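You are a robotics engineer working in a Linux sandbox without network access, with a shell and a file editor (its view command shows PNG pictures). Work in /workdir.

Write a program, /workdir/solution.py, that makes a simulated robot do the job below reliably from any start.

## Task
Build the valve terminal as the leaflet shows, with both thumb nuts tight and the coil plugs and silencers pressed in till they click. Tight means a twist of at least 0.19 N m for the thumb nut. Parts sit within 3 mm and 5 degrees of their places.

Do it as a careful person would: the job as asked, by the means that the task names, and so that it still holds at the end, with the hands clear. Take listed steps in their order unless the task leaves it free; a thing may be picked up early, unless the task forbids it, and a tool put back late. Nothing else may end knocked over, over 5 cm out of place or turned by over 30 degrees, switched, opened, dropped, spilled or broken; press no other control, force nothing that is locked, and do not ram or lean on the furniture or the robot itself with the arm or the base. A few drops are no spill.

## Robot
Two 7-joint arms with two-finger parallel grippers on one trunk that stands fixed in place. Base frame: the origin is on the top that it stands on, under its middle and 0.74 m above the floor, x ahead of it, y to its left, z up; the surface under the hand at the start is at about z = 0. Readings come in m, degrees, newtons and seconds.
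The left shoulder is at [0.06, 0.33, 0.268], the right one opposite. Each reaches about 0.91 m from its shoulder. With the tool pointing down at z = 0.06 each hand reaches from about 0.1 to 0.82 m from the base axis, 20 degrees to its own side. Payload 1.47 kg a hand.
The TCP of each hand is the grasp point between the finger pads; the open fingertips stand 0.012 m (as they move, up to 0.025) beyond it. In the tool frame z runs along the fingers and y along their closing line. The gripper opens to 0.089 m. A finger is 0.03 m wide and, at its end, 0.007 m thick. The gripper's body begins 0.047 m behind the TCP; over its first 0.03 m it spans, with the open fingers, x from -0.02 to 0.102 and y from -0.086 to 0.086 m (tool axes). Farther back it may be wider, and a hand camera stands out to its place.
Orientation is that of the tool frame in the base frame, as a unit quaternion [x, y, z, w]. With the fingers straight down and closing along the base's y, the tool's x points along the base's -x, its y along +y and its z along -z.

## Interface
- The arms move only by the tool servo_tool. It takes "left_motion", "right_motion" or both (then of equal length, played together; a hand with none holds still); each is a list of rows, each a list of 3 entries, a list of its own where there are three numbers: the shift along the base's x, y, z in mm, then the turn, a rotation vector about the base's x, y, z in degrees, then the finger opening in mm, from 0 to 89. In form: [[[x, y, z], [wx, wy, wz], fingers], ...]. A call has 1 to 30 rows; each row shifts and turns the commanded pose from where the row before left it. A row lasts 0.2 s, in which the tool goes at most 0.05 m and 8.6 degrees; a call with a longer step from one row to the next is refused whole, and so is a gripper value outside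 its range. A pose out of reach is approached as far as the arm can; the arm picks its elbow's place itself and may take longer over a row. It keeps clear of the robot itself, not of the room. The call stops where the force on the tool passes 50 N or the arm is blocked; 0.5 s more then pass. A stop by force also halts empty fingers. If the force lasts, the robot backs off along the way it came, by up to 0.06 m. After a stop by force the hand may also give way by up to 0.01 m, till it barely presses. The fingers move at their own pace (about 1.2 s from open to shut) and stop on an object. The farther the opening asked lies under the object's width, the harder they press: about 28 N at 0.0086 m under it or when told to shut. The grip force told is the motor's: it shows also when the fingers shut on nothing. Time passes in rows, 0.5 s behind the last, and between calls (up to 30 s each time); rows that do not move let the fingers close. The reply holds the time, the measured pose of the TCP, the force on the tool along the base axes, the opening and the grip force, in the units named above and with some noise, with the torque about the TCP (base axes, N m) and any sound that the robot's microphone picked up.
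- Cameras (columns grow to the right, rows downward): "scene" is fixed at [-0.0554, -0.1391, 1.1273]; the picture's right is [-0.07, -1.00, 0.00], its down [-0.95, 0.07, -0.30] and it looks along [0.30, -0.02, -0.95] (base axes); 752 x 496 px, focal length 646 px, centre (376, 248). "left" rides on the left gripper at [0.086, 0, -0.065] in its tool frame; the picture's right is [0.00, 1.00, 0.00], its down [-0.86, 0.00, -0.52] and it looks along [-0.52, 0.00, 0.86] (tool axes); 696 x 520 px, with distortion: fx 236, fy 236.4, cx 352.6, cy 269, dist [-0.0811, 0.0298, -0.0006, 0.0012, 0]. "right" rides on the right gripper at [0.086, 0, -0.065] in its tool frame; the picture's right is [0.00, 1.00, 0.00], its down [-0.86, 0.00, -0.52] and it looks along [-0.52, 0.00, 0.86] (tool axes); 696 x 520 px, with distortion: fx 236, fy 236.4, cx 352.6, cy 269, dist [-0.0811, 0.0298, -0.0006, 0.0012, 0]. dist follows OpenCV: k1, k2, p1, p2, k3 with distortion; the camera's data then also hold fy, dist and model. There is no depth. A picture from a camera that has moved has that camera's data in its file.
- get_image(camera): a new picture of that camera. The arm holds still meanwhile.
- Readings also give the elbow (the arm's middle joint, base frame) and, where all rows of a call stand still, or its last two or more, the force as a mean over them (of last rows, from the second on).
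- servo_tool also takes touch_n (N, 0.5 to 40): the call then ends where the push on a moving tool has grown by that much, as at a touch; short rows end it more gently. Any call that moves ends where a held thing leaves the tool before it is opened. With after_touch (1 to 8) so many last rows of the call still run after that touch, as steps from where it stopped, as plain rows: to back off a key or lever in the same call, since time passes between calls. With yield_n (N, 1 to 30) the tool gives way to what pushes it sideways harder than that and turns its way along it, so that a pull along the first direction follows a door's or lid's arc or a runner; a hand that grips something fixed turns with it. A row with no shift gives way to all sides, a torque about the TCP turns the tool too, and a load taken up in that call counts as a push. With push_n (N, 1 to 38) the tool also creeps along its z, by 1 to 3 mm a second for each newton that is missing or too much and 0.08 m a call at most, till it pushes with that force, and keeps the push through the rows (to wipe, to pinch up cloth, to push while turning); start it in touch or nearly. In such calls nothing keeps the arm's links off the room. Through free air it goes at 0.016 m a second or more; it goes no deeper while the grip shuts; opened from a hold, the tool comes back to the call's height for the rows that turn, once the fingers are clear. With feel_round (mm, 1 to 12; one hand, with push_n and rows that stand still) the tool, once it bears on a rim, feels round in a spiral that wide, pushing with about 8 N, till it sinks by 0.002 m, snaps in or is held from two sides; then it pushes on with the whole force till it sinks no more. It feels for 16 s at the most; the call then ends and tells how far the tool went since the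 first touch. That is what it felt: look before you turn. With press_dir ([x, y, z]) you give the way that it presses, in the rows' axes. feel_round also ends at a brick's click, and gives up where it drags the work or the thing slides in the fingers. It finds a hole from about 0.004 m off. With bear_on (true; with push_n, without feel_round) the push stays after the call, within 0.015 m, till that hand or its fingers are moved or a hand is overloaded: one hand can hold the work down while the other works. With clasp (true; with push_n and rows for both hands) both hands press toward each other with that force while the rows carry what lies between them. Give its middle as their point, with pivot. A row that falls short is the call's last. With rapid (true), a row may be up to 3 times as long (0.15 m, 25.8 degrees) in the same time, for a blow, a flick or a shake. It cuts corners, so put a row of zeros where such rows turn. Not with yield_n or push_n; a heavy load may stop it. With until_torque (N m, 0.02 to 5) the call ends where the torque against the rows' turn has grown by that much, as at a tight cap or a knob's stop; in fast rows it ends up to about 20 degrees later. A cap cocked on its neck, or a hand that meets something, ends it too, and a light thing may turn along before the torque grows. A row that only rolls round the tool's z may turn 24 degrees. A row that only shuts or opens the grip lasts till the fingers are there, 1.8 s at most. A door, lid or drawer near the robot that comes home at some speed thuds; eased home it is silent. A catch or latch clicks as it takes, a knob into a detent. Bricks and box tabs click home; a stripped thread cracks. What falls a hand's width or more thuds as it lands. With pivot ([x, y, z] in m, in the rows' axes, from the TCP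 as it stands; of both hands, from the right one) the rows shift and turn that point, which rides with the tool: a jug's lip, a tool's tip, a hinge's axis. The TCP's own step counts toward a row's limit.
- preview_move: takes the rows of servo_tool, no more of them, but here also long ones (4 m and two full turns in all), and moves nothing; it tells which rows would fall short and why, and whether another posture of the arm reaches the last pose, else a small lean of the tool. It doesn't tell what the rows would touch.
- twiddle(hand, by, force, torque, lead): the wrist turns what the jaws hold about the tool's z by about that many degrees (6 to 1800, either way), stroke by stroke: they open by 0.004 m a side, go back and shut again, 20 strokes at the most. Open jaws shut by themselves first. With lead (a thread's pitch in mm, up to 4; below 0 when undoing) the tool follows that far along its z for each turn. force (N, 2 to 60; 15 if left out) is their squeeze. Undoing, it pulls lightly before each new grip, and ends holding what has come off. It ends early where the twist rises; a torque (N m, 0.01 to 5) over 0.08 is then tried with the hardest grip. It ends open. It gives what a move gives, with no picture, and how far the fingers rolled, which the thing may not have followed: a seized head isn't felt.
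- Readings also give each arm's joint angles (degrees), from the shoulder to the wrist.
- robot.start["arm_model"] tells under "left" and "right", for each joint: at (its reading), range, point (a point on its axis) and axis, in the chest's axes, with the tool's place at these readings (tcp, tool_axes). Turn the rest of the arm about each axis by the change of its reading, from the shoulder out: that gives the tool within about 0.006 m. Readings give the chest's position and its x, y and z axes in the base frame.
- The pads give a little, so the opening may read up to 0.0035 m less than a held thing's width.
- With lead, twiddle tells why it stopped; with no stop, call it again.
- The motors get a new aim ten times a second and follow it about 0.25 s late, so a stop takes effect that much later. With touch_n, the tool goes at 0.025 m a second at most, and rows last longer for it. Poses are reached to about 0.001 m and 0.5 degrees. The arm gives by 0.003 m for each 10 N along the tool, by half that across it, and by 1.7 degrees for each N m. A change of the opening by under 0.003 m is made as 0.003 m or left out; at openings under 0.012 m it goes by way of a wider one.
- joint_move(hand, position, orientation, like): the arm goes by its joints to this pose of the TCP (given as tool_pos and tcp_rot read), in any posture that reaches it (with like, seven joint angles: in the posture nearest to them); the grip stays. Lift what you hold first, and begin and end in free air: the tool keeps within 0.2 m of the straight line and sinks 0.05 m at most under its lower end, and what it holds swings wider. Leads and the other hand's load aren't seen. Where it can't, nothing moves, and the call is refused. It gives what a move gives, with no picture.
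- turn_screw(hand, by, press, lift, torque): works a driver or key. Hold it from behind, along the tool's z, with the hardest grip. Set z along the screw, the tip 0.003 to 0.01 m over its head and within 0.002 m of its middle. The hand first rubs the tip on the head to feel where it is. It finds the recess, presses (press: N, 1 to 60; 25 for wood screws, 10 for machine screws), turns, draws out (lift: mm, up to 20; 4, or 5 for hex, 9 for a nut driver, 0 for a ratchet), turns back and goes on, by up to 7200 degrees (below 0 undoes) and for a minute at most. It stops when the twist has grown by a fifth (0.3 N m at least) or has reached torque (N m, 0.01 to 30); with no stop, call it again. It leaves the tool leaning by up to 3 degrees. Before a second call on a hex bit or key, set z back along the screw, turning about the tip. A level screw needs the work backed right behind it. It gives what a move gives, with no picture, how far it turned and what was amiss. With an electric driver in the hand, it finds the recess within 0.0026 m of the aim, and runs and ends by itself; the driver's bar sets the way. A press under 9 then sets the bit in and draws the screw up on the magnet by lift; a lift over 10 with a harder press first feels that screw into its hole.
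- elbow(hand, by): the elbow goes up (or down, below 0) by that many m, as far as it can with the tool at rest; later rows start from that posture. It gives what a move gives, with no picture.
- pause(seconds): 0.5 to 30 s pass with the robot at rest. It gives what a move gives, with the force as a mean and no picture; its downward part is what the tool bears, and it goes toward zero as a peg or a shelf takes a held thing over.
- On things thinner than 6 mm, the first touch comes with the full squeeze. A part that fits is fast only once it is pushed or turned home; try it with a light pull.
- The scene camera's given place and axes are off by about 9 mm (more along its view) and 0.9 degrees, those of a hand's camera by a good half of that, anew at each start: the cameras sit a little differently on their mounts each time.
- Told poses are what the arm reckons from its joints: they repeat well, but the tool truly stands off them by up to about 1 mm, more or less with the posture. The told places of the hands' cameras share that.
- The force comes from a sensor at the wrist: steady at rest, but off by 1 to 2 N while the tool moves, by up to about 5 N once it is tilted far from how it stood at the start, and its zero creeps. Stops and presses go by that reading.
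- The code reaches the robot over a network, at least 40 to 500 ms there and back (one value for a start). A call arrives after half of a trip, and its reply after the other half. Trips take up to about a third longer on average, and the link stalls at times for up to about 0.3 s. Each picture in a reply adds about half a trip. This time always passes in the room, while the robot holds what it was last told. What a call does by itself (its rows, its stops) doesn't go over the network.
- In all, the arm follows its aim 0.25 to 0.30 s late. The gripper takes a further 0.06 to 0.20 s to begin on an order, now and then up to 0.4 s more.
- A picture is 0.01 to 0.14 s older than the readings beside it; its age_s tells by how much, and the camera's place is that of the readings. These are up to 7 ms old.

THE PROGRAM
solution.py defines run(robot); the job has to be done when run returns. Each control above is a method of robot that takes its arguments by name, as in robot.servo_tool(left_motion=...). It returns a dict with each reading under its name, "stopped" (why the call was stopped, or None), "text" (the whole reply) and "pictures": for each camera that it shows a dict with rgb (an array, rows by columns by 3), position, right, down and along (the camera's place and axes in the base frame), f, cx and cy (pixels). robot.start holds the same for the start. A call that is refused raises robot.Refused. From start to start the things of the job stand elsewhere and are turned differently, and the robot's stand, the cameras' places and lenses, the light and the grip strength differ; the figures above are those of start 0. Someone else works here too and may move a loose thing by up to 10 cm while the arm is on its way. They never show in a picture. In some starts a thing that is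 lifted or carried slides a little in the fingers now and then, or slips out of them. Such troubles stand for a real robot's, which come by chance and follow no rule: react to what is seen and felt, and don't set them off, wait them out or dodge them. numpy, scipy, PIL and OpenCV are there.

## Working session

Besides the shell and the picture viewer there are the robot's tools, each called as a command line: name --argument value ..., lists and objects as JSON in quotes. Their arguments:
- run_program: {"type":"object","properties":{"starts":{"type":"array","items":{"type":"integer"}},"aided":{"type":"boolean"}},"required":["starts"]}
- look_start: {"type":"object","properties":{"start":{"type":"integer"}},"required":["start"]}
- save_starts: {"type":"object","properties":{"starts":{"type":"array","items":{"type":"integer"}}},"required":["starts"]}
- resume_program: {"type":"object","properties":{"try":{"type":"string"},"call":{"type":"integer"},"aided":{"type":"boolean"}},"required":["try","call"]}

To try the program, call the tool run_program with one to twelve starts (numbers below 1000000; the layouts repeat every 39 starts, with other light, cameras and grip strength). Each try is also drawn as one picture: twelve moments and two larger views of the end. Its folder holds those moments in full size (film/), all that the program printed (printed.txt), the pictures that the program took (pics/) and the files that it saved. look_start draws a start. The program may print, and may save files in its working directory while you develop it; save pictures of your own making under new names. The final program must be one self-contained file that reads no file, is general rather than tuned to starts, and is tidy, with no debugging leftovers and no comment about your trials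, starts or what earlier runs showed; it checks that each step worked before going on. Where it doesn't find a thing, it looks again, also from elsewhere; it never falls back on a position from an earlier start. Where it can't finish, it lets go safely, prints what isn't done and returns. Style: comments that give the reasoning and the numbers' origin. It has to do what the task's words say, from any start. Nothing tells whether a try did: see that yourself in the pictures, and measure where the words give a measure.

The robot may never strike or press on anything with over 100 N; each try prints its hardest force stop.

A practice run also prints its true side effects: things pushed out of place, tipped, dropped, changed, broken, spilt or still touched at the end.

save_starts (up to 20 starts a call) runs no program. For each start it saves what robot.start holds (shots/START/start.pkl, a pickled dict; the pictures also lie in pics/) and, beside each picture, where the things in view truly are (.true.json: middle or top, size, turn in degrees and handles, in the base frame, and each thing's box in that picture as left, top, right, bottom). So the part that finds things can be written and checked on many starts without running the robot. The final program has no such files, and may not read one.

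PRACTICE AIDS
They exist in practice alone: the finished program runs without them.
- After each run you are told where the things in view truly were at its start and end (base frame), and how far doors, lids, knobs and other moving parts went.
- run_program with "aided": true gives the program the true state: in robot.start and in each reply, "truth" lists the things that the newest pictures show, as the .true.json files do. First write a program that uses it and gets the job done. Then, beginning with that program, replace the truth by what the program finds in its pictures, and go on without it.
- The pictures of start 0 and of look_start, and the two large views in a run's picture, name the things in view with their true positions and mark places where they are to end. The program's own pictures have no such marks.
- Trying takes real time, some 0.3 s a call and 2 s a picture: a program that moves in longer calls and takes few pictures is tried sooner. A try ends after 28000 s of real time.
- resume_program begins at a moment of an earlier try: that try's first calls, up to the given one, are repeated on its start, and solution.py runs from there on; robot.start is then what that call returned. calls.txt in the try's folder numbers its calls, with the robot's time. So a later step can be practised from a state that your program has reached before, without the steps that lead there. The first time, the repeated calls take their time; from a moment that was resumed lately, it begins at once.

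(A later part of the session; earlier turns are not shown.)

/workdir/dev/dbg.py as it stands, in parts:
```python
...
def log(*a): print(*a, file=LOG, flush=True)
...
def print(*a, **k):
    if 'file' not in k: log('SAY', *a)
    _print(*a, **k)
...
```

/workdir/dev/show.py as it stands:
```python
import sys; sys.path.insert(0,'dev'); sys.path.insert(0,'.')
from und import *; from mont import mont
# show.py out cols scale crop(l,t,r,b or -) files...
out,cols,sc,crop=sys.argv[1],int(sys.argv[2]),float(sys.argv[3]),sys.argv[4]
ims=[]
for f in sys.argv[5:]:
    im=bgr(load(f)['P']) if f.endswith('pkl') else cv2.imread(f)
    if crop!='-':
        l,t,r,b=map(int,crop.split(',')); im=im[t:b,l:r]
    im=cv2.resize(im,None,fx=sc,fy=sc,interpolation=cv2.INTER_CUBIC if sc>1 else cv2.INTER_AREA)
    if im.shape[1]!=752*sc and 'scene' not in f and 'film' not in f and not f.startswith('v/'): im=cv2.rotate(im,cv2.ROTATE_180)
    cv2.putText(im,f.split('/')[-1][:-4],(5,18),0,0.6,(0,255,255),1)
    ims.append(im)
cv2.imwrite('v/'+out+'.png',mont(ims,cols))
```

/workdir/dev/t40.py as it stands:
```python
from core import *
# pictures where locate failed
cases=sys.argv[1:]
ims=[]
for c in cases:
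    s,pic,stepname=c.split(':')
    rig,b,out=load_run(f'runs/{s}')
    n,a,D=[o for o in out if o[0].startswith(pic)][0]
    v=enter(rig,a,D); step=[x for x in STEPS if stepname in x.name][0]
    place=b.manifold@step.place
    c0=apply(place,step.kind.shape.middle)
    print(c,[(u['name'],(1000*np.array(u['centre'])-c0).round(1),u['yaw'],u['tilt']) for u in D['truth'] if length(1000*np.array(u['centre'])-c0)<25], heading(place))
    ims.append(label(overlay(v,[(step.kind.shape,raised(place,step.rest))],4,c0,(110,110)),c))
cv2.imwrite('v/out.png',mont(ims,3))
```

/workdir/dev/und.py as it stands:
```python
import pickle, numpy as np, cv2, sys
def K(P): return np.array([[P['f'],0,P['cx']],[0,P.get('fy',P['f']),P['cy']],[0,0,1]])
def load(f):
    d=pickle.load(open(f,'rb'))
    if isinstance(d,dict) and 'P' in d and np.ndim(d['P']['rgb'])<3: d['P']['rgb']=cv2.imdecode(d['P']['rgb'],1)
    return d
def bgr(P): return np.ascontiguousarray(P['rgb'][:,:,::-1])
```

```bash
cd /workdir/dev && export OMP_NUM_THREADS=1 && cd .. && python dev/t40.py "025_start2:135:plug in station 5" "025_start17:087:plug in station 3" "025_start5:102:plug in station 3" "025_start13:084:plug in station 1" "025_start18:110:left sil" "025_start15:061:left thumb"; sed -n 430,448p runs/025_start15/log.txt | cut -c1-260
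```

```text
025_start2:135:plug in station 5 [('coil plug', array([-0.2,  3.3,  4.5]), -179.0, 10)] -89.9107270587399
025_start17:087:plug in station 3 [('coil plug', array([ 1.5, -1.6,  4.5]), 180.0, 10)] -89.89080001274708
025_start5:102:plug in station 3 [('coil plug', array([-0.6,  4. ,  4.5]), 1.0, 11)] -90.15393647400899
025_start13:084:plug in station 1 [('coil plug', array([ 1.7, -0. ,  4.5]), -91.0, 4)] -89.8870881013466
025_start18:110:left sil [] -89.96858405115735
025_start15:061:left thumb [('thumb nut', array([1.3, 0.4, 2.5]), 120.0, 0)] -134.50153491877413
   measure 0.92 [-0.   -0.04 -0.56 -0.   -0.   -0.  ] truth [('mb nut', array([-0. ,  0.8, -0.6]), 93.0, 0)]
   manifold [ 0.5  -0.66  0.63 -0.18 -0.17 -0.03]
  #303 607s servo r {'touch_n': 8} [410.  285.3 123.4] F [-0.2  0.1 -1.2] w 24.4 T [-0.04 -0.02 -0.01] q [60 60  1 42 -1 78 15] dR   {'stops so far': '1, the hardest at 51 N'} 
  #304 608s servo r {'touch_n': 8} [410.1 285.1 116.8] F [ 0.4  0.2 -1.1] w 24.4 T [-0.05  0.06 -0.01] q [60 60  1 43 -1 77 15] dR   {'stops so far': '1, the hardest at 51 N'} 
  #305 PIC 059_r by aim
   measure 0.92 [ 0.   -0.   -0.14 -0.   -0.    0.  ] truth [('mb nut', array([ 0.2,  1. , -1.2]), 93.0, 0)]
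   manifold [ 0.83 -0.52  0.74 -0.22 -0.23 -0.04]
  #306 609s servo r {'touch_n': 8} [409.8 285.5 112. ] F [ 0.5  0.1 -0.8] w 24.4 T [-0.05  0.07 -0.02] q [60 60  1 44 -1 76 15] dR   {'stops so far': '1, the hardest at 51 N'} 
  #307 611s servo r {'touch_n': 5} [410.  285.1 104. ] F [ 0.4  0.5 -0.5] w 24.4 T [-0.06  0.03 -0.01] q [60 61  1 45 -1 75 15] dR [0.1 0.2 0.1] stopped in row 6 (right hand): the force on the tool changed by as muc {'stops so far': '1, the hardest at 51 N'} 
SEAT left thumb nut True from [-0.47 -0.48 14.05  0.05  0.25  0.08] to [-0.27 -0.88  6.05  0.05  0.25  0.08]
  #308 612s servo r  [410.  285.1 103.9] F [ 0.2  0.2 -0.7] w 30.4 T [-0.05  0.03 -0.01] q [60 61  1 45 -1 75 15] dR [0.1 0.2 0.1]  {'stops so far': '1, the hardest at 51 N'} 
  #309 PIC 060_r by locate
   manifold [ 0.79 -0.73 -0.47 -0.14 -0.07 -0.02]
   locate 7.0 b 0.88 [('mb nut', array([1.3, 0.4, 5.5]), 93.0, 0)]
  #310 614s servo r  [409.8 285.3 105.1] F [ 0.2  0.3 -0.5] w 30.4 T [-0.07  0.02 -0.02] q [60 60  1 45 -1 75 15] dR [0.1 0.2 0.1]  {'stops so far': '1, the hardest at 51 N'} 
  #311 678s twidd r {'by': 1440.0, 'force': 15, 'lead': np.float64(1.0)} [410.5 285.7 102. ] F [ 0.1  0.3 -0.9] w 37.6 T [-0.08  0.03 -0.01] q [ 66  60 -14  47  13  73 161] dR [   0.8    1.1 -151.1]  {'stops so far': '1, the hardest at 51 N', 'fingers rolled':
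  #312 PIC 061_r by locate
   manifold [ 0.41 -0.14 -0.37  0.08 -0.02 -0.06]
SAY fitting the left thumb nut: the thumb nut is not on its place
```

View /workdir/v/out.png

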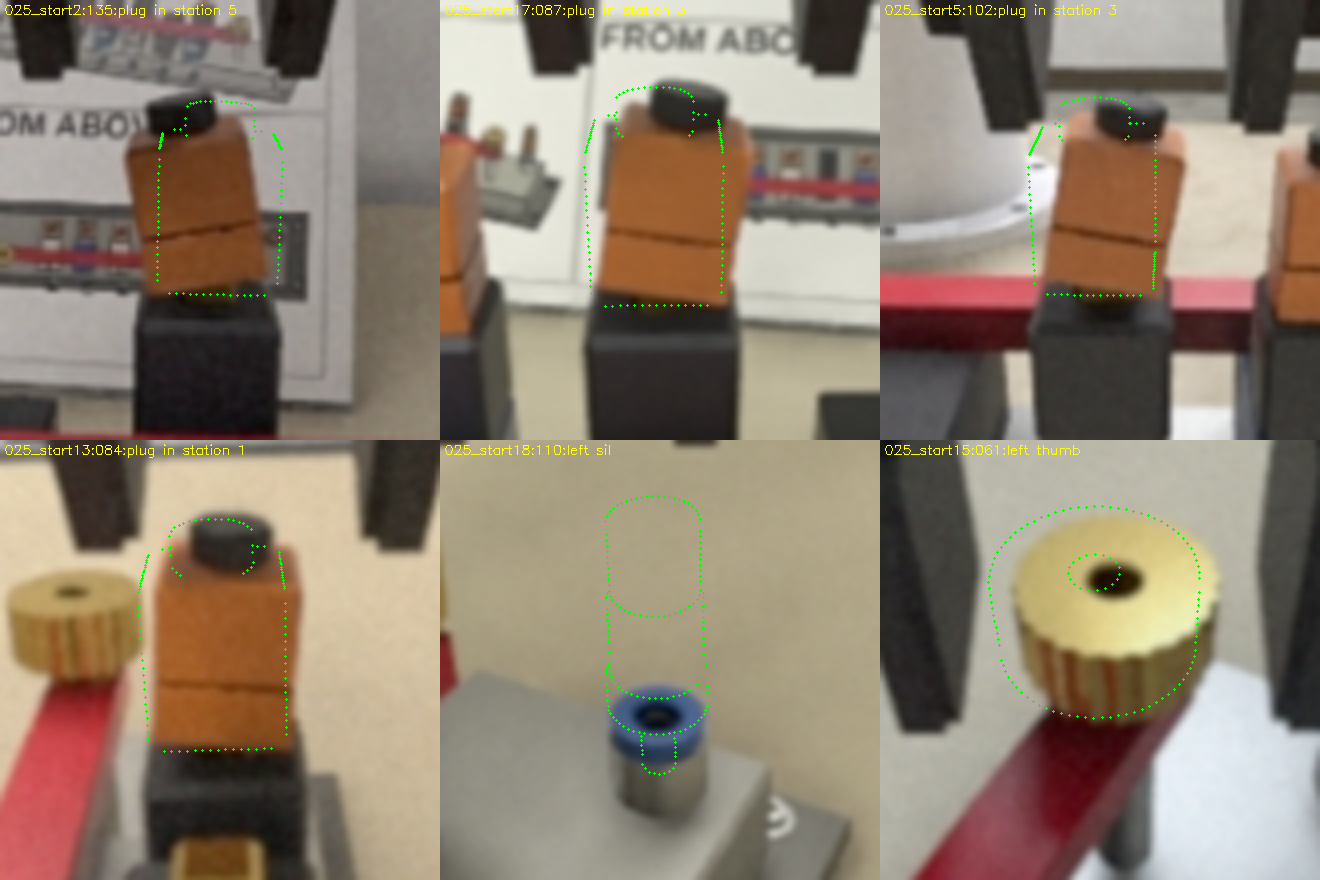

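```bash
cd /workdir && for n in 0 1 2 3 4 5 11 12 13 15 17 18; do echo "=== $n"; grep -E "^SAY" runs/025_start$n/log.txt | cut -c5-120 | uniq -c | head -14; grep -nE "left the|slid|slip" runs/025_start$n/log.txt | grep -v SAY | cut -c1-100 ; done
```

```text
=== 0
      1 fitting the right thumb nut: the fingers did not close on the thumb nut as they should
      1 fitting the right thumb nut: the arm was stopped on its way
     13 fitting the right thumb nut: there is no way to get hold of the thumb nut
      1 Stopped: fitting the right thumb nut does not succeed. Not done: fitting the right thumb nut, tightening the right t
      1 real 1539 cpu 114 sim 822 calls 351 pics 80 fitted 7
455:  #322 772s joint l  [242.9 -81.5 125.7] F [ 4.1  0.1 -1.5] w 0.0 T [-0.03  0.39 -0.03] q [-26  
=== 1
      1 fitting the blue valve in station 5: the hand did not get through (out of reach)
      1 fitting the coil plug in station 3: the coil plug is not between the fingers
      1 fitting the left silencer: the silencer stands -1.0 mm off its seat
      1 fitting the left silencer: the hand did not get through (stopped in row 2 (right hand): the held thing left the tool
      3 fitting the left silencer: the hand did not get through (stopped in row 1 (left hand): the force on the tool changed
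      1 fitting the left silencer: the silencer does not sit well in the fingers
      2 fitting the left silencer: the hand did not get through (stopped in row 1 (left hand): the force on the tool changed
      1 fitting the left silencer: the silencer does not sit well in the fingers
      4 fitting the left silencer: the hand did not get through (stopped in row 1 (left hand): the force on the tool changed
      1 Stopped: fitting the left silencer does not succeed. Not done: fitting the left silencer, pressing in the left silen
      1 real 2901 cpu 148 sim 1813 calls 943 pics 180 fitted 12
831:  #593 1353s servo r  [338.1 220.6 123.1] F [ 0.3 -0.1  0.7] w 0.0 T [-0.03 -0.04 -0.01] q [48 4
=== 2
      1 fitting the white valve in station 1: the arm was stopped on its way
      1 fitting the white valve in station 1: the hand did not get through (stopped in row 4 (left hand): the held thing lef
      1 fitting the white valve in station 1: the robot refuses the way
      1 fitting the white valve in station 1: the white valve is not between the fingers
      1 fitting the coil plug in station 1: the hand did not get through (stopped in row 1 (left hand): the held thing left 
      1 fitting the coil plug in station 5: the coil plug is not on its place
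      9 fitting the coil plug in station 5: no coil plug is to be found
      1 Stopped: fitting the coil plug in station 5 does not succeed. Not done: fitting the coil plug in station 5, pressing
      1 real 4495 cpu 393 sim 3404 calls 1788 pics 299 fitted 11
129:  #99 222s joint l  [344.5 430.  117.1] F [ 0.1  0.2 -0.2] w 0.0 T [-0.02  0.02  0.  ] q [-19 -2
148:  #111 243s servo l  [334.  428.2 116.1] F [ 0.2  0.2 -0.2] w 0.0 T [-0.03  0.03  0.  ] q [-21 -
698:  #502 1160s twidd l {'by': 720, 'force': 15, 'lead': np.float64(1.0), 'torque': 0.26} [287.8 -5
741:  #536 1298s servo l  [ 375.5 -105.1   57.5] F [-0.3  0.1  0.2] w 0.0 T [-0.02  0.   -0.05] q [ 
=== 3
      1 fitting the blanking block in station 4: the blanking block is not between the fingers
      1 fitting the blanking block in station 4: the hand did not get through (stopped in row 4 (left hand): the held thing 
      1 fitting the clamp bar: the clamp bar stands 4.0 mm off its seat
      1 fitting the clamp bar: the clamp bar stands 2.9 mm off its seat
      1 real 2684 cpu 147 sim 1637 calls 758 pics 137 fitted 14
323:  #234 437s servo l  [431.5 331.5 116.6] F [ 0.   0.3 -0.3] w 0.0 T [-0.05 -0.01  0.01] q [ -1  
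=== 4
      1 fitting the right thumb nut: the hand did not get through (stopped in row 5 (left hand): the held thing left the too
      3 fitting the right thumb nut: the thumb nut lies otherwise than it seemed
      2 fitting the right thumb nut: the thumb nut is not between the fingers
      2 fitting the right thumb nut: the thumb nut lies otherwise than it seemed
      1 fitting the right thumb nut: the fingers did not close on the thumb nut as they should
      2 fitting the right thumb nut: the thumb nut lies otherwise than it seemed
      1 fitting the coil plug in station 5: the arm was stopped on its way
     14 fitting the coil plug in station 5: no coil plug is to be found
      1 Stopped: fitting the coil plug in station 5 does not succeed. Not done: fitting the coil plug in station 5, pressing
      1 real 4793 cpu 408 sim 3882 calls 2105 pics 332 fitted 11
466:  #337 687s servo l  [ 168.  -140.   103.5] F [ 0.  -0.6  0.4] w 0.0 T [0.08 0.   0.  ] q [ 89  
902:  #635 1385s joint r  [ 424.4 -495.4  345.7] F [-0.1  0.5  0.4] w 0.0 T [-0.06 -0.04 -0.03] q [-
=== 5
      1 fitting the blue valve in station 2: the hand did not get through (stopped in row 4 (left hand): the held thing left
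      1 fitting the right thumb nut: no free way for the arm
      1 fitting the right thumb nut: the robot refuses the way
      1 fitting the right thumb nut: the hand did not get through (out of reach)
      1 fitting the right thumb nut: the hand did not get through (stopped in row 3 (right hand): the held thing left the to
      1 fitting the coil plug in station 3: the coil plug is not on its place
      3 fitting the coil plug in station 5: no coil plug is to be found
      1 fitting the coil plug in station 5: the arms find no place to look from
      6 fitting the coil plug in station 5: no coil plug is to be found
      1 fitting the coil plug in station 5: the arms find no place to look from
      1 Stopped: fitting the coil plug in station 5 does not succeed. Not done: fitting the coil plug in station 5, pressing
      1 real 4549 cpu 645 sim 3284 calls 1592 pics 282 fitted 11
136:  #102 225s servo l  [318.5  -5.2 113.8] F [ 0.  -0.6  0. ] w 0.0 T [0.1 0.  0. ] q [ 55   1  -2
508:  #359 766s servo r  [320.4  69.5  53.1] F [-0.1 -0.3  0.2] w 0.0 T [ 0.07 -0.01  0.  ] q [  53 
=== 11
      1 real 2347 cpu 121 sim 1400 calls 614 pics 103 fitted 14
=== 12
     14 fitting the clamp bar: there is no way to get hold of the clamp bar
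      1 Stopped: fitting the clamp bar does not succeed. Not done: fitting the clamp bar, fitting the left thumb nut, fittin
      1 real 1345 cpu 220 sim 558 calls 231 pics 55 fitted 5
=== 13
      1 fitting the clamp bar: the clamp bar does not go in
      1 fitting the clamp bar: the clamp bar lies otherwise than it seemed
      1 fitting the coil plug in station 1: the coil plug is not on its place
      2 fitting the coil plug in station 1: the hand did not get through (stopped in row 2 (right hand): the force on the to
      1 fitting the coil plug in station 2: the robot refuses the way
      8 fitting the coil plug in station 3: the hand did not get through (stopped in row 1 (left hand): the force on the too
      1 fitting the coil plug in station 3: the coil plug is not between the fingers
      1 fitting the right silencer: the silencer lies otherwise than it seemed
      1 real 3484 cpu 219 sim 2410 calls 1096 pics 204 fitted 14
=== 15
      1 making room: the clamp bar lies otherwise than it seemed
      1 fitting the clamp bar: the clamp bar is no longer there
      1 fitting the clamp bar: the clamp bar lies otherwise than it seemed
      1 fitting the clamp bar: the clamp bar is not between the fingers
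      1 fitting the left thumb nut: the thumb nut is not on its place
      1 fitting the left thumb nut: no free way for the arm
      1 fitting the left thumb nut: the fingers did not close on the thumb nut as they should
      2 fitting the left thumb nut: the thumb nut lies otherwise than it seemed
      1 fitting the left thumb nut: the thumb nut is not between the fingers
      2 fitting the left thumb nut: no free way for the arm
      1 fitting the left thumb nut: the thumb nut lies otherwise than it seemed
      2 fitting the left thumb nut: no free way for the arm
      1 fitting the left thumb nut: the thumb nut is not between the fingers
      1 fitting the left thumb nut: the thumb nut lies otherwise than it seemed
473:  #328 736s servo r  [  16.7 -204.4   36.3] F [ 1.1  0.6 -0.7] w 0.0 T [-0.17  0.15 -0.07] q [ 9
=== 17
      1 retightening the right thumb nut: it does not get tight
      1 fitting the coil plug in station 3: the coil plug is not on its place
      1 fitting the coil plug in station 3: the robot refuses the way
      1 fitting the coil plug in station 3: the hand did not get through (stopped in row 2 (right hand): the force on the to
      1 fitting the coil plug in station 5: the coil plug is not on its place
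      2 fitting the coil plug in station 5: no coil plug is to be found
      2 fitting the coil plug in station 5: the coil plug is no longer there
      3 fitting the coil plug in station 5: no coil plug is to be found
      1 fitting the coil plug in station 5: the coil plug is no longer there
      1 fitting the coil plug in station 5: no coil plug is to be found
      1 Stopped: fitting the coil plug in station 5 does not succeed. Not done: fitting the coil plug in station 5, pressing
      1 real 4124 cpu 287 sim 3089 calls 1301 pics 229 fitted 11
=== 18
      2 fitting the white valve in station 3: the hand did not get through (stopped in row 6 (right hand): the force on the 
      1 fitting the blanking block in station 4: the blanking block is not between the fingers
      1 fitting the left silencer: the silencer is not on its place
      1 real 3174 cpu 208 sim 2122 calls 873 pics 148 fitted 14
```

```bash
cd /workdir && sed -n 458,600p runs/025_start4/log.txt | grep -vE "joint|servo" | cut -c1-220
```

```text
  #334 PIC 059_l by pick
   low 0.91 [ 0.07 -0.46  0.14] truth [('mb nut', array([-0.5, -0.2,  0.3]), -137.0, 0)]
   hold vs plan [ 0.74  0.   -0.44  0.   -0.12  0.  ]
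SAY fitting the right thumb nut: the hand did not get through (stopped in row 5 (left hand): the held thing left the tool)
  #338 PIC 060_l by recover
   obs 15 things 1.5s  +thumb(149,-145,12|77 s1.4 t2.3) +coil (171,-245,9|-29 s1.5 t2.7)
AGAIN fitting the right thumb nut 687s
PICK thumb nut [ 149. -145.   12.] left STAGE to [133. -38.  12.] cost 13 2 3 real 1387
  #341 PIC 061_l by look_again
   obs 15 things 1.8s  +thumb(152,-144,9|76 s1.5 t2.2)
SAY fitting the right thumb nut: the thumb nut lies otherwise than it seemed
  #342 PIC 062_l by recover
   obs 15 things 0.2s  
AGAIN fitting the right thumb nut 695s
PICK thumb nut [ 152. -144.    9.] left fits cost 0 3 1 real 1401
  #344 PIC 063_l by look_again
   obs 15 things 0.9s  +thumb(155,-144,12|-86 s1.4 t2.4)
SAY fitting the right thumb nut: the thumb nut lies otherwise than it seemed
  #345 PIC 064_l by recover
   obs 15 things 0.4s  
AGAIN fitting the right thumb nut 698s
DRAG thumb nut [ 155. -144.   12.] left way [14. 69.  0.] tool z [ 0.  0. -1.] cost 12
  #348 PIC 065_l by look_again
   obs 15 things 1.0s  +thumb(149,-145,9|-154 s1.1 t2.4)
SAY fitting the right thumb nut: the thumb nut lies otherwise than it seemed
  #349 PIC 066_l by recover
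   obs 15 things 0.3s  
AGAIN fitting the right thumb nut 708s
PICK thumb nut [ 149. -145.    9.] left fits cost 0 5 1 real 1430
  #354 PIC 067_l by look_again
   obs 15 things 2.4s  +thumb(150,-146,9|-52 s1.5 t2.4)
  #358 PIC 068_l by pick
   low 0.40 [ 0.2  -0.23 -0.02] truth [('mb nut', array([1.8, 1.7, 1.4]), -134.0, 38)]
SAY fitting the right thumb nut: the thumb nut is not between the fingers
  #361 PIC 069_l by recover
   obs 15 things 1.4s  +thumb(151,-147,9|37 s1.4 t2.2)
AGAIN fitting the right thumb nut 727s
PICK thumb nut [ 151. -147.    9.] left fits cost 0 4 1 real 1455
  #365 PIC 070_l by look_again
   obs 15 things 0.7s  +thumb(152,-144,9|-101 s1.5 t2.2)
  #369 PIC 071_l by pick
   low 0.30 [-0.22  0.27 -0.02] truth [('mb nut', array([ 0.6, -0.9,  1.4]), -134.0, 38)]
SAY fitting the right thumb nut: the thumb nut is not between the fingers
  #372 PIC 072_l by recover
   obs 15 things 0.7s  +thumb(151,-145,12|86 s1.4 t2.2)
AGAIN fitting the right thumb nut 743s
PICK thumb nut [ 151. -145.   12.] left STAGE to [133. -38.  12.] cost 13 4 3 real 1478
  #374 PIC 073_l by look_again
   obs 15 things 2.8s  +thumb(153,-144,12|-68 s1.5 t2.5)
SAY fitting the right thumb nut: the thumb nut lies otherwise than it seemed
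  #375 PIC 074_l by recover
   obs 15 things 1.1s  
AGAIN fitting the right thumb nut 748s
DRAG thumb nut [ 153. -144.   12.] left way [-39.   8.   0.] tool z [ 0.  0. -1.] cost 12
  #378 PIC 075_l by look_again
   obs 15 things 1.4s  +thumb(150,-145,9|-131 s1.3 t2.1)
SAY fitting the right thumb nut: the thumb nut lies otherwise than it seemed
  #379 PIC 076_l by recover
   obs 15 things 0.3s  
AGAIN fitting the right thumb nut 759s
PICK thumb nut [ 150. -145.    9.] left fits cost 0 3 1 real 1518
  #382 PIC 077_l by look_again
   obs 15 things 1.2s  +thumb(150,-145,9|154 s1.1 t2.3)
  #386 PIC 078_l by pick
   low 0.46 [0.01 0.56 0.01] truth [('mb nut', array([ 1.8, -0.3,  1.4]), -134.0, 38)]
SAY fitting the right thumb nut: the fingers did not close on the thumb nut as they should
  #391 PIC 079_l by recover
   obs 15 things 2.0s  +thumb(153,-147,12|-136 s1.5 t2.2)
AGAIN fitting the right thumb nut 776s
PICK thumb nut [ 153. -147.   12.] left STAGE to [133. -38.  12.] cost 13 2 3 real 1542
  #393 PIC 080_l by look_again
   obs 15 things 1.9s  +thumb(151,-145,9|122 s1.5 t2.2)
SAY fitting the right thumb nut: the thumb nut lies otherwise than it seemed
  #394 PIC 081_l by recover
   obs 15 things 0.2s  
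AGAIN fitting the right thumb nut 780s
PICK thumb nut [ 151. -145.    9.] left fits cost 0 1 1 real 1552
  #396 PIC 082_l by look_again
   obs 15 things 2.4s  +thumb(151,-146,12|112 s1.4 t2.1)
SAY fitting the right thumb nut: the thumb nut lies otherwise than it seemed
  #397 PIC 083_l by recover
   obs 15 things 0.9s  
AGAIN fitting the right thumb nut 783s
DRAG thumb nut [ 151. -146.   12.] left way [-39.   8.   0.] tool z [ 0.  0. -1.] cost 13
  #400 PIC 084_l by look_again
   obs 15 things 0.8s  +thumb(151,-145,9|-91 s1.4 t2.1)
  #408 PIC 085_l by drag
   obs 15 things 0.7s -thumb(112,-137,9|-91 s0.0 t2.1) +thumb(141,-143,9|154 s1.4 t2.7)
   truth after [('mb nut', array([-9.8,  1.8, -3.3]), -139.0, 0), ('lencer', array([ 33.2, -31.2,  -4.3]), -173.0, 93)]
AGAIN fitting the right thumb nut 806s
PICK thumb nut [ 141. -143.    9.] left fits cost 0 6 1 real 1592
```

```bash
cd /workdir && grep BEGUN runs/025_start4/log.txt | cut -c1-100; sed -n 885,990p runs/025_start4/log.txt | grep -vE "SEARCH" | cut -c1-150 | awk '/joint/{l=$0; next} {if(l)print substr(l,1,60); l=""; print}' | head -70
```

```text
BEGUN M [300.02  70.48] -89.8 8 tent [545.72 -67.3 ] [array([-8.6 ,  0.6 ,  7.82, -0.08,  0.48, -0.7
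  #621 1364s servo r  [ 118.9 -662.6  404.4] F [-0.6  0.3  0.3] w 38.1 T [-0.04 -0.1  -0.03] q [-77 -25  -2 112  -1  93   1] dR    
  #625 1371s joint r  [ 294.  -221.6  103.5] F [-1.1 -1.4 -1
  #626 PIC 119_r by look_again
   obs 15 things 0.5s  +coil (284,-214,9|45 s1.2 t2.5)
  #627 1372s servo r  [ 295.1 -224.4  103.3] F [-1.5 -1.4 -1.3] w 38.1 T [ 0.25 -0.02 -0.31] q [ -72   17   68  143   21   75 -148] dR    
  #628 1375s servo r {'touch_n': 8} [ 294.9 -224.3   53.3] F [-1.2 -1.6 -1.1] w 38.1 T [ 0.26 -0.01 -0.3 ] q [ -64   28   58  143   13   65 -145] dR  
  #629 1376s servo r {'touch_n': 8} [ 295.8 -224.5   28.2] F [-1.3 -1.7 -1.2] w 38.1 T [ 0.27 -0.01 -0.32] q [ -60   33   53  142   10   61 -144] dR  
  #630 PIC 120_r by pick
   low 0.92 [-0.29 -0.18 -0.  ] truth [('l plug', array([-1. ,  1.7,  0.2]), -45.0, 90)]
  #631 1378s servo r  [ 295.7 -224.5   28.2] F [-1.3 -1.7 -1.2] w 18.0 T [ 0.27  0.   -0.31] q [ -60   33   53  142   10   61 -144] dR    
   hold vs plan [ 0.36  0.    0.19  0.   -0.01 -0.  ]
  #632 1379s servo r  [ 295.  -224.6   53.4] F [-1.2 -1.6 -1.7] w 18.0 T [ 0.3   0.02 -0.31] q [ -64   28   58  143   13   65 -145] dR    
  #633 1381s servo r  [ 295.4 -223.9  103.1] F [-1.3 -1.2 -1.3] w 18.0 T [ 0.22 -0.02 -0.28] q [ -72   17   68  143   21   74 -148] dR    
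  #635 1385s joint r  [ 424.4 -495.4  345.7] F [-0.1  0.5  0
SAY fitting the coil plug in station 5: the arm was stopped on its way
  #636 PIC 121_r by recover
   obs 14 things 0.2s  
AGAIN fitting the coil plug in station 5 1385s
  #638 1389s joint r  [ 118.3 -662.7  405. ] F [0.  0.7 0.6]
  #639 1391s servo l  [118.7 662.7 404. ] F [-0.2 -0.7  0. ] w 88.8 T [ 0.1  -0.03 -0.02] q [-76 -25  -3 112  -1  93   1] dR    
  #641 1395s joint l  [388.  547.1 172.4] F [-0.2 -0.7  0.5]
  #642 PIC 122_l by visit
   obs 14 things 0.3s  
  #644 1400s joint l  [117.6 661.9 404.5] F [ 0.  -0.6  0. ]
  #645 1402s servo r  [ 119.  -662.4  404.5] F [-0.4  0.4  0.4] w 88.5 T [-0.06 -0.09 -0.03] q [-77 -25  -2 112  -1  93   1] dR    
  #648 1407s joint r  [ 354.6 -422.7  173.9] F [-0.3  0.5  0
  #649 PIC 123_r by visit
   obs 14 things 0.2s  
  #654 1417s joint l  [582.6 309.7 173. ] F [-0.5 -0.5  0.2]
  #655 PIC 124_l by visit
   obs 14 things 0.2s  
  #657 1423s joint l  [415.1 392.7 172.8] F [-0.4 -0.7  0.2]
  #658 PIC 125_l by visit
   obs 14 things 0.3s  
  #663 1433s joint l  [-177.4  350.   172.5] F [-0.5 -0.7 -0
  #664 PIC 126_l by visit
   obs 14 things 0.1s  
  #670 1443s joint r  [-175.3 -452.7  173.7] F [-0.5  0.4  0
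  #671 PIC 127_r by visit
   obs 14 things 0.2s  
  #677 1454s joint r  [ 429.3 -333.7  173. ] F [-0.4  0.4  0
  #678 PIC 128_r by visit
   obs 14 things 0.2s  
  #684 1468s joint r  [ -69.9 -135.1  173.4] F [-0.6  0.9  0
  #685 PIC 129_r by visit
   obs 14 things 0.2s  
  #695 1489s joint l  [485.8 564.1 172.5] F [-0.5 -0.5  0.3]
  #696 PIC 130_l by visit
   obs 14 things 0.2s  
  #699 1495s joint l  [ 34.8 607.4 173.1] F [-0.8 -0.5  0.2]
  #700 PIC 131_l by visit
   obs 14 things 0.1s  
```

```bash
cd /workdir && ls runs/025_start4 | grep -v pkl; ls runs/025_start4/film; python dev/show.py out 2 1 - $(ls runs/025_start4/film/*.png | tail -2) $(ls runs/025_start0/film/*.png | tail -1) $(ls runs/025_start12/film/*.png | tail -1)
```

```text
calls.txt
film
film.png
log.txt
pics
printed.txt
solution.py
00_0s.png
01_94s.png
02_157s.png
03_314s.png
04_664s.png
05_961s.png
06_1329s.png
07_1635s.png
08_2229s.png
09_3036s.png
10_3366s.png
11_3882s.png
```

View /workdir/v/out.png

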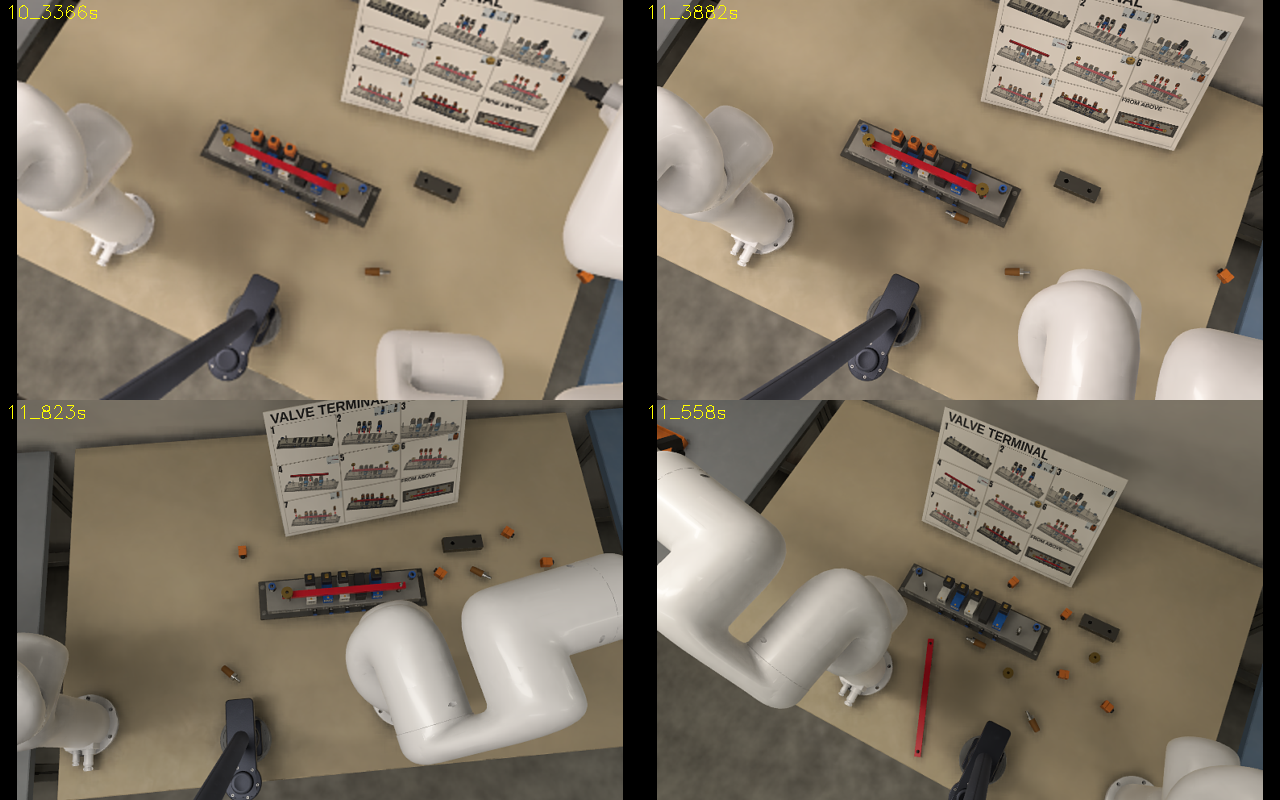

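```bash
cd /workdir && cat > dev/t41.py <<'EOF'
import re,glob,sys,numpy as np
rows=[]
for f in sorted(glob.glob(f'runs/{sys.argv[1]}_*/log.txt')):
    hold=False;pts=[];qs=[]
    for l in open(f):
        if l.startswith('PICK'): name=l.strip()[:40]
        if 'hold vs plan' in l: hold=True;pts=[];qs=[];t0=None
        m=re.match(r'  #(\d+) (\d+)s (joint|servo) (\w) (?:\{.*?\})? *\[(.*?)\] F.* q \[(.*?)\]',l)
        if hold and m:
            p=np.array(m[5].split(),float)
            if not pts: side=m[4];t0=int(m[2])
            if m[4]==side: pts.append(p); qs.append(np.array(m[6].split(),float)); t1=int(m[2])
        if hold and ('PIC' in l):
            hold=False;P=np.array(pts)
            if len(P)>2:
                L=np.linalg.norm(np.diff(P[1:],axis=0),axis=1).sum(); D=np.linalg.norm(P[-1]-P[1])
                rows.append((f[5:-8],name,P[:,2].max(),L,D,t1-t0,(qs[-1]-qs[1]).astype(int)))
z=np.array([r[2] for r in rows]);print(len(rows),np.percentile(z,[50,75,90,95,100]), np.percentile([r[3]-r[4] for r in rows],[50,75,90,95,100]).round())
for r in rows:
    if r[2]>260 or r[3]-r[4]>350: print(r[0],r[1],'z %.0f L %.0f D %.0f t %d'%r[2:6],r[6])
EOF
python dev/t41.py 025
```

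```text
211 [148.9  191.25 287.3  334.45 848.1 ] [  40.  124.  240.  353. 2593.]
025_start0 PICK clamp bar [ 162. -523.    5.] right z 337 L 1077 D 790 t 13 [118  73   2 -87  -1  15 -28]
025_start11 PICK coil plug [ 342. -250.    9.] right z 304 L 593 D 352 t 10 [ 82 -22 -65 -19  53 -26 186]
025_start11 PICK silencer [ 100. -241.    8.] right  z 482 L 1113 D 498 t 14 [ 65  -2 -82 -77  57 -21 202]
025_start12 PICK blanking block [464. 465.  15.] lef z 316 L 646 D 378 t 7 [  58  -27    1   26    0    1 -107]
025_start13 PICK white valve [488. 408.  30.] left f z 353 L 642 D 395 t 11 [  59  -16    2   16    1   -1 -253]
025_start13 PICK blanking block [247. 303.  15.] rig z 287 L 546 D 306 t 13 [  3 -67 -50  91  47 -40 207]
025_start17 PICK white valve [437. 531.  30.] left f z 353 L 730 D 492 t 10 [  75  -16    2   16    1    0 -220]
025_start17 PICK coil plug [  84. -225.    9.] right z 597 L 1951 D 103 t 27 [-109   54    4  -10   13   -7 -292]
025_start17 PICK coil plug [  97. -131.    9.] right z 848 L 2889 D 296 t 23 [  -4   30  -61  -30  -34  -21 -207]
025_start17 PICK coil plug [ 420. -112.    9.] right z 483 L 823 D 221 t 10 [ 65  -4 -31 -19  -6   9 175]
025_start18 PICK blue valve [363. 565.  30.] left fi z 313 L 557 D 365 t 12 [  70  -26   -2   20   -1    6 -291]
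025_start18 PICK clamp bar [210. 150.   5.] right fi z 286 L 496 D 97 t 9 [ 47  -4 -60   4  27   1 152]
025_start18 PICK coil plug [407.  80.   9.] left fit z 288 L 408 D 159 t 8 [  77  -18  -48    0 -104   22  110]
025_start2 PICK white valve [224. 361.  11.] left S z 332 L 881 D 315 t 22 [191 -23  10   7 -41  -5 315]
025_start2 PICK white valve [332. 545.  11.] left S z 353 L 904 D 523 t 9 [  45   32   62   -6  -11   20 -148]
025_start2 PICK coil plug [161.  32.   9.] right fi z 287 L 501 D 152 t 8 [ 63 -29 -59  21 -51 -39  84]
025_start2 PICK coil plug [ 375. -108.   14.] right z 311 L 419 D 62 t 8 [ -47   37   52  -21  -30   32 -177]
025_start3 PICK blanking block [482. 360.  15.] lef z 316 L 647 D 382 t 7 [  49  -10    7   12    1    0 -110]
025_start3 PICK silencer [163. 147.   8.] right STA z 305 L 836 D 112 t 11 [-53  42  82   1 -79  41 -26]
025_start3 PICK silencer [161.  32.   8.] right fit z 316 L 611 D 275 t 8 [ -76   84   79  -94 -133   61  -91]
025_start4 PICK coil plug [ 526. -357.    9.] right z 366 L 759 D 478 t 11 [  11   40   76  -14   47   25 -142]
025_start4 PICK coil plug [ 171. -245.    9.] left  z 287 L 604 D 63 t 9 [ -70    8   72   -1 -135   -4 -180]
025_start4 PICK coil plug [ 283. -211.    9.] right z 346 L 412 D 386 t 6 [ 47 -32 -68 -30 -20   8  87]
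025_start5 PICK coil plug [  69. -587.    9.] right z 353 L 1143 D 722 t 11 [118  30   5 -41  33   4  50]
```

```bash
cd /workdir && cat dev/simplan.py; cat dev/t32.py; grep -nE "DRAG|truth after|clamp" runs/025_start12/log.txt | head -12 | cut -c1-330
```

```text
from core import *
KN={'blanking block':BLANK,'clamp bar':CLAMP,'thumb nut':THUMB,'coil plug':COIL_PLUG,'silencer':MUFFLER,'silencer holder':STAND}
def layout(s,rng):
    rig=Rig(Fake(load(f'/workdir/shots/{s}/start.pkl'))); b=Bench(rig); lo=Lookout(b)
    f=f'/workdir/shots/{s}/M.pkl'
    if os.path.exists(f): b.manifold=load(f)
    else:
        runs=sorted(glob.glob(f'/workdir/runs/*_start{s}/cal.pkl'))
        if runs: b.manifold=load(runs[-1])[0]
        else:
            for a in rig.arms: lo.sight(a,a.view_of(rig.robot.start))
        pickle.dump(b.manifold,open(f,'wb'))
    T={}
    for g in glob.glob(f'/workdir/shots/{s}/pics/*.true.json'):
        for t in json.load(open(g))['things']: T[t['name'],tuple(t['centre'])]=t
    b.fixtures=[(b.manifold,x) for x in SURROUNDINGS]; vs=list(rng.permutation(4)); tent=None
    for t in T.values():
        c=1000*np.array(t['centre']); n=t['name']; P=shift(c[0],c[1],0)@turn(t['yaw']*Z)
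        if n=='leaflet': tent=P; continue
        k=KN.get(n) or (WHITE,BLUE)[vs.pop()%2]
        if k is COIL_PLUG: P=P@turn(90*Z)
        P0=P
        for _ in range(50):
            if k is MUFFLER: P=P0@turn(rng.uniform(0,360)*Z)
            P=P@k.rests[0]; m=apply(P,k.shape.middle); P=shift(*((c-m)*(1,1,0)))@P
            if k is not MUFFLER or free(b,Thing(k,P),P): break
        b.things.append(Thing(k,P))
    if tent is None: tent=b.manifold@shift(0,265,0)
    b.fixtures+=leaflet(tent,6)
    for a in rig.arms: a.choose_parking(b.space(a,parked=True)); a.joints=a.parking
    return rig,b
def free(b,t,P,margin=0.5):
    body=[(np.eye(4),s) for a in b.rig.arms for s in TRUNK+a.chain.column]
    return Obstacles(b.solids(t)+body).clearance(carry(P,t.kind.spheres))>margin
def disturb(b,t,rng,fall,radius=100):
    for _ in range(100):
        r=rng.integers(len(t.kind.rests)) if fall else 0
        d=radius*np.sqrt(rng.random())*spoke(rng.uniform(0,7))
        P=shift(*(t.middle*(1,1,0)+d))@turn(rng.uniform(0,360)*Z)@t.kind.rests[r]
        if free(b,t,P) and abs(apply(inverse(b.manifold),P[:3,3])[1])<360: t.pose=P; return r
def drive(b,m,check):
    if not check: return True
    a=m.arm; o=b.rig.other(a); o.joints=o.parking
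    try:
        b.space(a).route(a.joints,m.pick.joints,hand_spheres(m.pick.opening),np.zeros((0,7)))
        th=check; load_=carry(inverse(m.grasp.tool),th.kind.spheres)
        b.space(a,th).route(m.pick.joints,m.place.joints,np.vstack([hand_spheres(m.grasp.width),load_]),np.zeros((0,7)))
    except Setback: return False
    a.joints=m.place.joints; return True
def job(s,seed,mode,verbose=False,routes=True):
    rng=np.random.default_rng(seed); rig,b=layout(s,rng); out=[]; J=Job(rig.robot); J.bench=b; J.rig=rig; early=[]
    J.lookout.inspect=lambda t: False
    def shift_(t,m):
        if m: early.append((t.kind.name,'put')); t.pose=m.place.pose; return True
        d=b.plan_drag(t); early.append((t.kind.name,'drag %s lean %.0f'%(d.way.round(),np.degrees(np.arccos(-d.access.pose[2,2]))) if d else 'none'))
        if d: t.pose=shift(*d.way)@t.pose
        return bool(d)
    J.shift=shift_; t0=time.time()
    for _ in range(8*(not mode)):
        if J.make_room(None): break
    if early: print(s,'early',early,'%.0fs'%(time.time()-t0),flush=True)
    for step in STEPS:
        goal=b.manifold@step.place; things=sorted(b.loose(step.kind),key=lambda t:length(t.middle-goal[:3,3]))
        if not things: continue
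        r=0
        if mode: things=things[:1]; r=disturb(b,things[0],rng,mode=='fall')
        p0=things[0].middle; t0=time.time(); moves=[]; ok=False
        for n in range(5):
            t,m=choose(b,things,goal)
            if m is None:
                t=things[0]; d=b.plan_drag(t)
                if not d: break
                d.arm.joints=d.arm.parking; b.rig.other(d.arm).joints=b.rig.other(d.arm).parking
                try: b.space(d.arm).route(d.arm.joints,d.access.joints,hand_spheres(0),np.zeros((0,7)))
                except Setback: moves.append('noroute-drag'); b.barred.append((d.arm.side,d.access.pose)); continue
                t.pose=shift(*d.way)@t.pose; moves.append('drag %s %s lean %.0f c%.0f'%(d.arm.side[0],d.way.round(),np.degrees(np.arccos(-d.access.pose[2,2])),d.access.cost)); continue
            if not drive(b,m,routes and t):
                moves.append('noroute'); b.barred.append((m.arm.side,m.pick.pose@m.grasp.tool)); continue
            moves.append('%s%s%s %.0f+%.0f+%.0f'%(m.arm.side[0],'F' if m.pick.joints[5]<0 else '','' if m.fits else '>',m.grasp.cost,m.pick.cost,m.place.cost))
            if m.fits: ok=True; break
            t.pose=m.place.pose; things=[t]
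        t=t or things[0]; t.pose,t.fitted=goal,True; b.barred.clear()
        out.append((s,step.kind.name,r,ok,moves,time.time()-t0,p0))
        if verbose or not ok or len(moves)>2 or 'drag' in str(moves) or time.time()-t0>25: print(s,seed,step.name,'rest',r,p0.round(),apply(inverse(b.manifold),p0).round(),ok,moves,'%.1fs'%(time.time()-t0),flush=True)
    return out
def choose(b,things,goal):
    plans=[(t,b.plan(t,goal,(0,))) for t in things]
    plans=sorted(((t,m) for t,m in plans if m and move_cost(m)<AWKWARD),key=lambda p:move_cost(p[1]))
    for t,m in itertools.chain(plans,((t,b.plan(t,goal)) for t in things)):
        if m: return t,m
    return None,None
if __name__=='__main__':
    mode=sys.argv[1] if sys.argv[1]!='-' else None; R=[]
    for s in eval(sys.argv[2]): R+=job(s,int(sys.argv[3])+s,mode,len(sys.argv)>4)
    import collections
    print('n',len(R),'fail',sum(not r[3] for r in R),'moves',collections.Counter(len(r[4]) for r in R),'flipped',sum('F' in m for r in R for m in r[4]),'noroute',sum(m=='noroute' for r in R for m in r[4]),'time %.1f max %.1f'%(np.mean([r[5] for r in R]),max(r[5] for r in R)))
    pickle.dump(R,open('/tmp/R_%s_%s.pkl'%(mode,sys.argv[2].replace(' ','')),'wb'))
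from simplan import *
def top(b,extra=()):
    im=np.full((420,640,3),255,np.uint8); Mi=inverse(b.manifold)
    def px(p): q=apply(Mi,p); return np.column_stack([320+q[:,0]*0.55,200-q[:,1]*0.55]).astype(np.int32)
    body=[(np.eye(4), x) for a in b.rig.arms for x in TRUNK+a.chain.column]
    for P,s in b.solids()[3:]+body:
        c=np.array(list(itertools.product((-1,1),repeat=3)))*s.half+s.centre if not s.is_rod else np.array([s.centre+s.half[0]*spoke(a)+e*s.half[2]*Z for a in np.arange(0,6.3,0.4) for e in (-1,1)])
        col={'red':(0,0,255),'blue':(255,0,0),'orange':(0,140,255),'brown':(20,70,140),'brass':(0,180,200),'black':(0,0,0)}.get(s.colour,(130,130,130))
        cv2.polylines(im,[cv2.convexHull(px(apply(P,c)))],True,col,1)
    return im
if __name__=='__main__':
    ims=[]
    for s in eval(sys.argv[1]):
        rig,b=layout(s,np.random.default_rng(s)); im=top(b); cv2.putText(im,str(s),(5,20),0,0.7,(0,0,0),2); ims.append(im)
    cv2.imwrite('v/out.png',np.vstack([np.hstack(ims[i:i+2]) for i in range(0,len(ims),2)]))
24:   obs 8 things 28.4s  +clamp(90,138,5|-153 s0.7 t2.3) +holde(397,-120,9|90 s0.5 t2.2) +coil (395,-39,9|71 s0.6 t2.1) +coil (413,111,9|70 s0.8 t2.2) +thumb(323,-137,9|-168 s0.5 t2.2) +thumb(198,28,9|-45 s0.7 t2.2) +coil (255,-91,9|15 s0.6 t2.0) +coil (231,-207,9|-17 s0.5 t1.9)
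48:   obs 15 things 0.7s  +clamp(91,141,5|27 s1.2 t2.3)
49:INSPECTED clamp bar [ 89.84 137.53   5.05]
51:DRAG silencer [243. 138.   8.] right way [-58. -39.   0.] tool z [ 0.  0. -1.] cost 13
71:   obs 13 things 4.2s -silen(185,98,8|-2 s0.0 t2.3) -clamp(91,141,5|27 s1.2 t2.3) 
72:   truth after [('lencer', array([-13.1,  -9.8,  -0.5]), -179.0, 93)]
204:   obs 14 things 3.1s  +blank(464,465,15|75 s1.3 t2.8) +blue (340,439,30|71 s1.2 t2.4) +clamp(75,192,5|22 s0.4 t1.8)
276:   obs 15 things 0.8s  +clamp(75,194,5|-158 s0.8 t2.3) +silen(230,129,8|-1 s0.9 t2.4)
277:INSPECTED clamp bar [ 74.89 192.23   5.05]
278:AGAIN fitting the clamp bar 377s
279:DRAG clamp bar [ 75. 194.   5.] right way [-11. -17.   0.] tool z [-0.61  0.35 -0.71] cost 11
290:   obs 15 things 0.8s  +clamp(75,192,5|-158 s0.8 t2.3)
```

```bash
cd /workdir && for n in 2 4 15; do echo "== $n"; grep -n -B4 -A2 -m1 "stops so far" runs/025_start$n/log.txt | cut -c1-330; done; grep -h REFUSED runs/025_start*/log.txt | cut -c1-230 | awk '{k=$3$4$5$6$7$8$9$10$11$12$13$14; c[k]++; l[k]=$0} END{for(k in c) print c[k], l[k]}' | sort -rn | head
```

```text
== 2
1765-  #1310 2591s joint l  [ 44.5 675.2 341.6] F [-0.6  0.  -0.1] w 88.4 T [-0.02 -0.13 -0.04] q [-85 -26  -6 123  -4  83  -2] dR    dq 2.5
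1766-  #1311 2593s joint l  [251.6 649.4 416.8] F [-0.5 -0.4 -0.1] w 88.4 T [ 0.05 -0.09 -0.04] q [-54 -18  -3 104  -2  94  -2] dR    dq 2.0
1767-  #1312 2594s joint l  [410.8 493.4 482.8] F [-0.5 -0.4 -0.2] w 88.4 T [ 0.04 -0.1  -0.04] q [-24 -10  -1  85   0 105  -2] dR    dq 0.8
1768-  #1313 2597s joint l  [583. 221. 377.] F [-0.5 -0.2  0. ] w 88.4 T [ 0.02 -0.09 -0.04] q [ 10  13   2  76   0  91 -52] dR    dq 1.9
1769:  #1314 2598s joint l  [550.5 -38.8 277. ] F [0.7 0.6 0.7] w 88.8 T [-0.05  0.   -0.04] q [ 36  29   2  70  -1  82 -85] dR  stopped (left hand): the force on the tool passed its limit at 50 N (t {'stops so far': '1, the hardest at 50 N'} dq 16.0
1770-  #1315 2600s joint l  [ 545.  -114.1  251.8] F [-0.5 -0.7 -0.4] w 88.4 T [ 0.09 -0.1  -0.04] q [ 41  42   3  53  -2  85 -78] dR   {'stops so far': '1, the hardest at 50 N'} dq 2.2
1771-  #1316 2602s joint l  [ 528.4 -196.5  173.8] F [-0.5 -0.2  0. ] w 88.4 T [ 0.01 -0.09 -0.04] q [ 47  61   4  33  -3  86 -71] dR   {'stops so far': '1, the hardest at 50 N'} dq 3.5
== 4
1853-  #1363 2613s joint r  [ 181.8 -116.1  631. ] F [ 1.6 -0.9  0. ] w 88.5 T [0.1  0.16 0.1 ] q [  86  -42   -4   90  -17  103 -139] dR    dq 0.2
1854-  #1364 2615s joint r  [303.1 -49.1 553.7] F [ 2.  -0.4  0.2] w 88.5 T [ 0.03  0.23 -0.01] q [  47  -24   12   93  -19   93 -141] dR    dq 0.5
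1855-  #1365 2616s joint r  [ 479.7 -108.8  418.3] F [0.5 0.6 1.2] w 88.5 T [-0.05  0.1  -0.08] q [  12   -6   26   97  -22   83 -142] dR    dq 2.2
1856-  #1366 2618s joint r  [ 584.7 -277.5  279.2] F [ 1.1  4.1 10.2] w 88.5 T [ 0.28 -0.11 -0.04] q [ -26   10   42  100  -24   73 -145] dR    dq 1.9
1857:  #1367 2619s joint r  [ 604.3 -359.   257. ] F [-3.3  0.  14.8] w 83.1 T [ 0.2  -0.04  0.  ] q [ -44   17   51   98  -23   70 -147] dR  stopped (right hand): the force on the tool passed its limit at 50 N ( {'stops so far': '1, the hardest at 50 N'} dq 21.1
1858-  #1368 2622s joint r  [ 537.4 -247.7  360.3] F [-0.1  1.1  0.9] w 80.1 T [-0.15 -0.05 -0.03] q [-10   3  26  92 -12  88 -80] dR   {'stops so far': '1, the hardest at 50 N'} dq 0.4
1859-  #1369 2625s joint r  [ 411.  -166.5  483.5] F [-0.1  0.7  1. ] w 80.1 T [-0.12 -0.04 -0.03] q [ 24 -10   1  85   0 105 -12] dR   {'stops so far': '1, the hardest at 50 N'} dq 0.7
== 15
92-  #72 165s joint l  [311.5 242.  223.6] F [ 1.2  3.1 -0.7] w 88.9 T [-0.32  0.16  0.33] q [ -2  -5  28 124  -6 100  66] dR    dq 8.7
93-  #73 167s joint l  [332.2 486.6 302.7] F [ 0.4  1.6 -1.1] w 88.9 T [-0.21  0.1   0.07] q [-44 -15  17 118  -3  97  33] dR    dq 1.4
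94-  #74 169s joint l  [119.3 662.7 403.8] F [-0.2  0.1  0. ] w 88.9 T [-0.02 -0.04 -0.01] q [-77 -25  -2 112  -1  93   1] dR    dq 2.8
95-  #75 170s joint r  [ 407.2 -159.8  362. ] F [0.2 0.4 0.4] w 88.9 T [-0.07  0.03 -0.01] q [ 20 -17   4 113   2  85  33] dR    dq 0.4
96:  #76 172s joint r  [ 376.4 -189.1  231.6] F [-0.5 -5.   5.2] w 77.2 T [ 0.49 -0.13 -0.07] q [ 13 -26   9 142   6  62  73] dR  stopped (right hand): the force on the tool passed its limit at 51 N ( {'stops so far': '1, the hardest at 51 N'} dq 5.9
97-  #77 174s joint r  [ 381.  -184.6  242.3] F [0.4 0.  0.3] w 88.0 T [-0.03  0.03 -0.02] q [ 14 -26   9 139   6  64  58] dR   {'stops so far': '1, the hardest at 51 N'} dq 0.5
98-  #78 175s joint r  [ 411.6 -161.9  368.8] F [ 0.1  0.2 -0.2] w 88.0 T [-0.07  0.02 -0.02] q [ 20 -18   4 112   3  84  22] dR   {'stops so far': '1, the hardest at 51 N'} dq 0.2
4    REFUSED joint_move it found no way there; nothing moved [159. -90.  28. 173.  28.  96.  12.]
4    REFUSED joint_move it found no way there; nothing moved [-23. -24.  69. 165.  -6.  78. 151.]
4    REFUSED joint_move it found no way there; nothing moved [-13. -75.  52. 171.  50.  81. 144.]
4    REFUSED joint_move it found no way there; nothing moved [-11. -26.  63. 170. -20.  68. 146.]
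3    REFUSED joint_move it found no way there; nothing moved [ -53.   36.   90.  153.  -15.   90. -147.]
2    REFUSED joint_move it found no way there; nothing moved [-25. -80.  19. 153.  19. 105. -77.]
2    REFUSED joint_move it found no way there; nothing moved [-17. -90.  28. 173.  28.  96. -74.]
2    REFUSED joint_move it found no way there; nothing moved [-12. -79.  53. 171.  52.  84. 115.]
2    REFUSED joint_move it found no way there; nothing moved [ -50.   51.   91.  150.  -34.  103. -146.]
2    REFUSED joint_move it found no way there; nothing moved [ -28.   43.   88.  151.  -24.   97. -146.]
```

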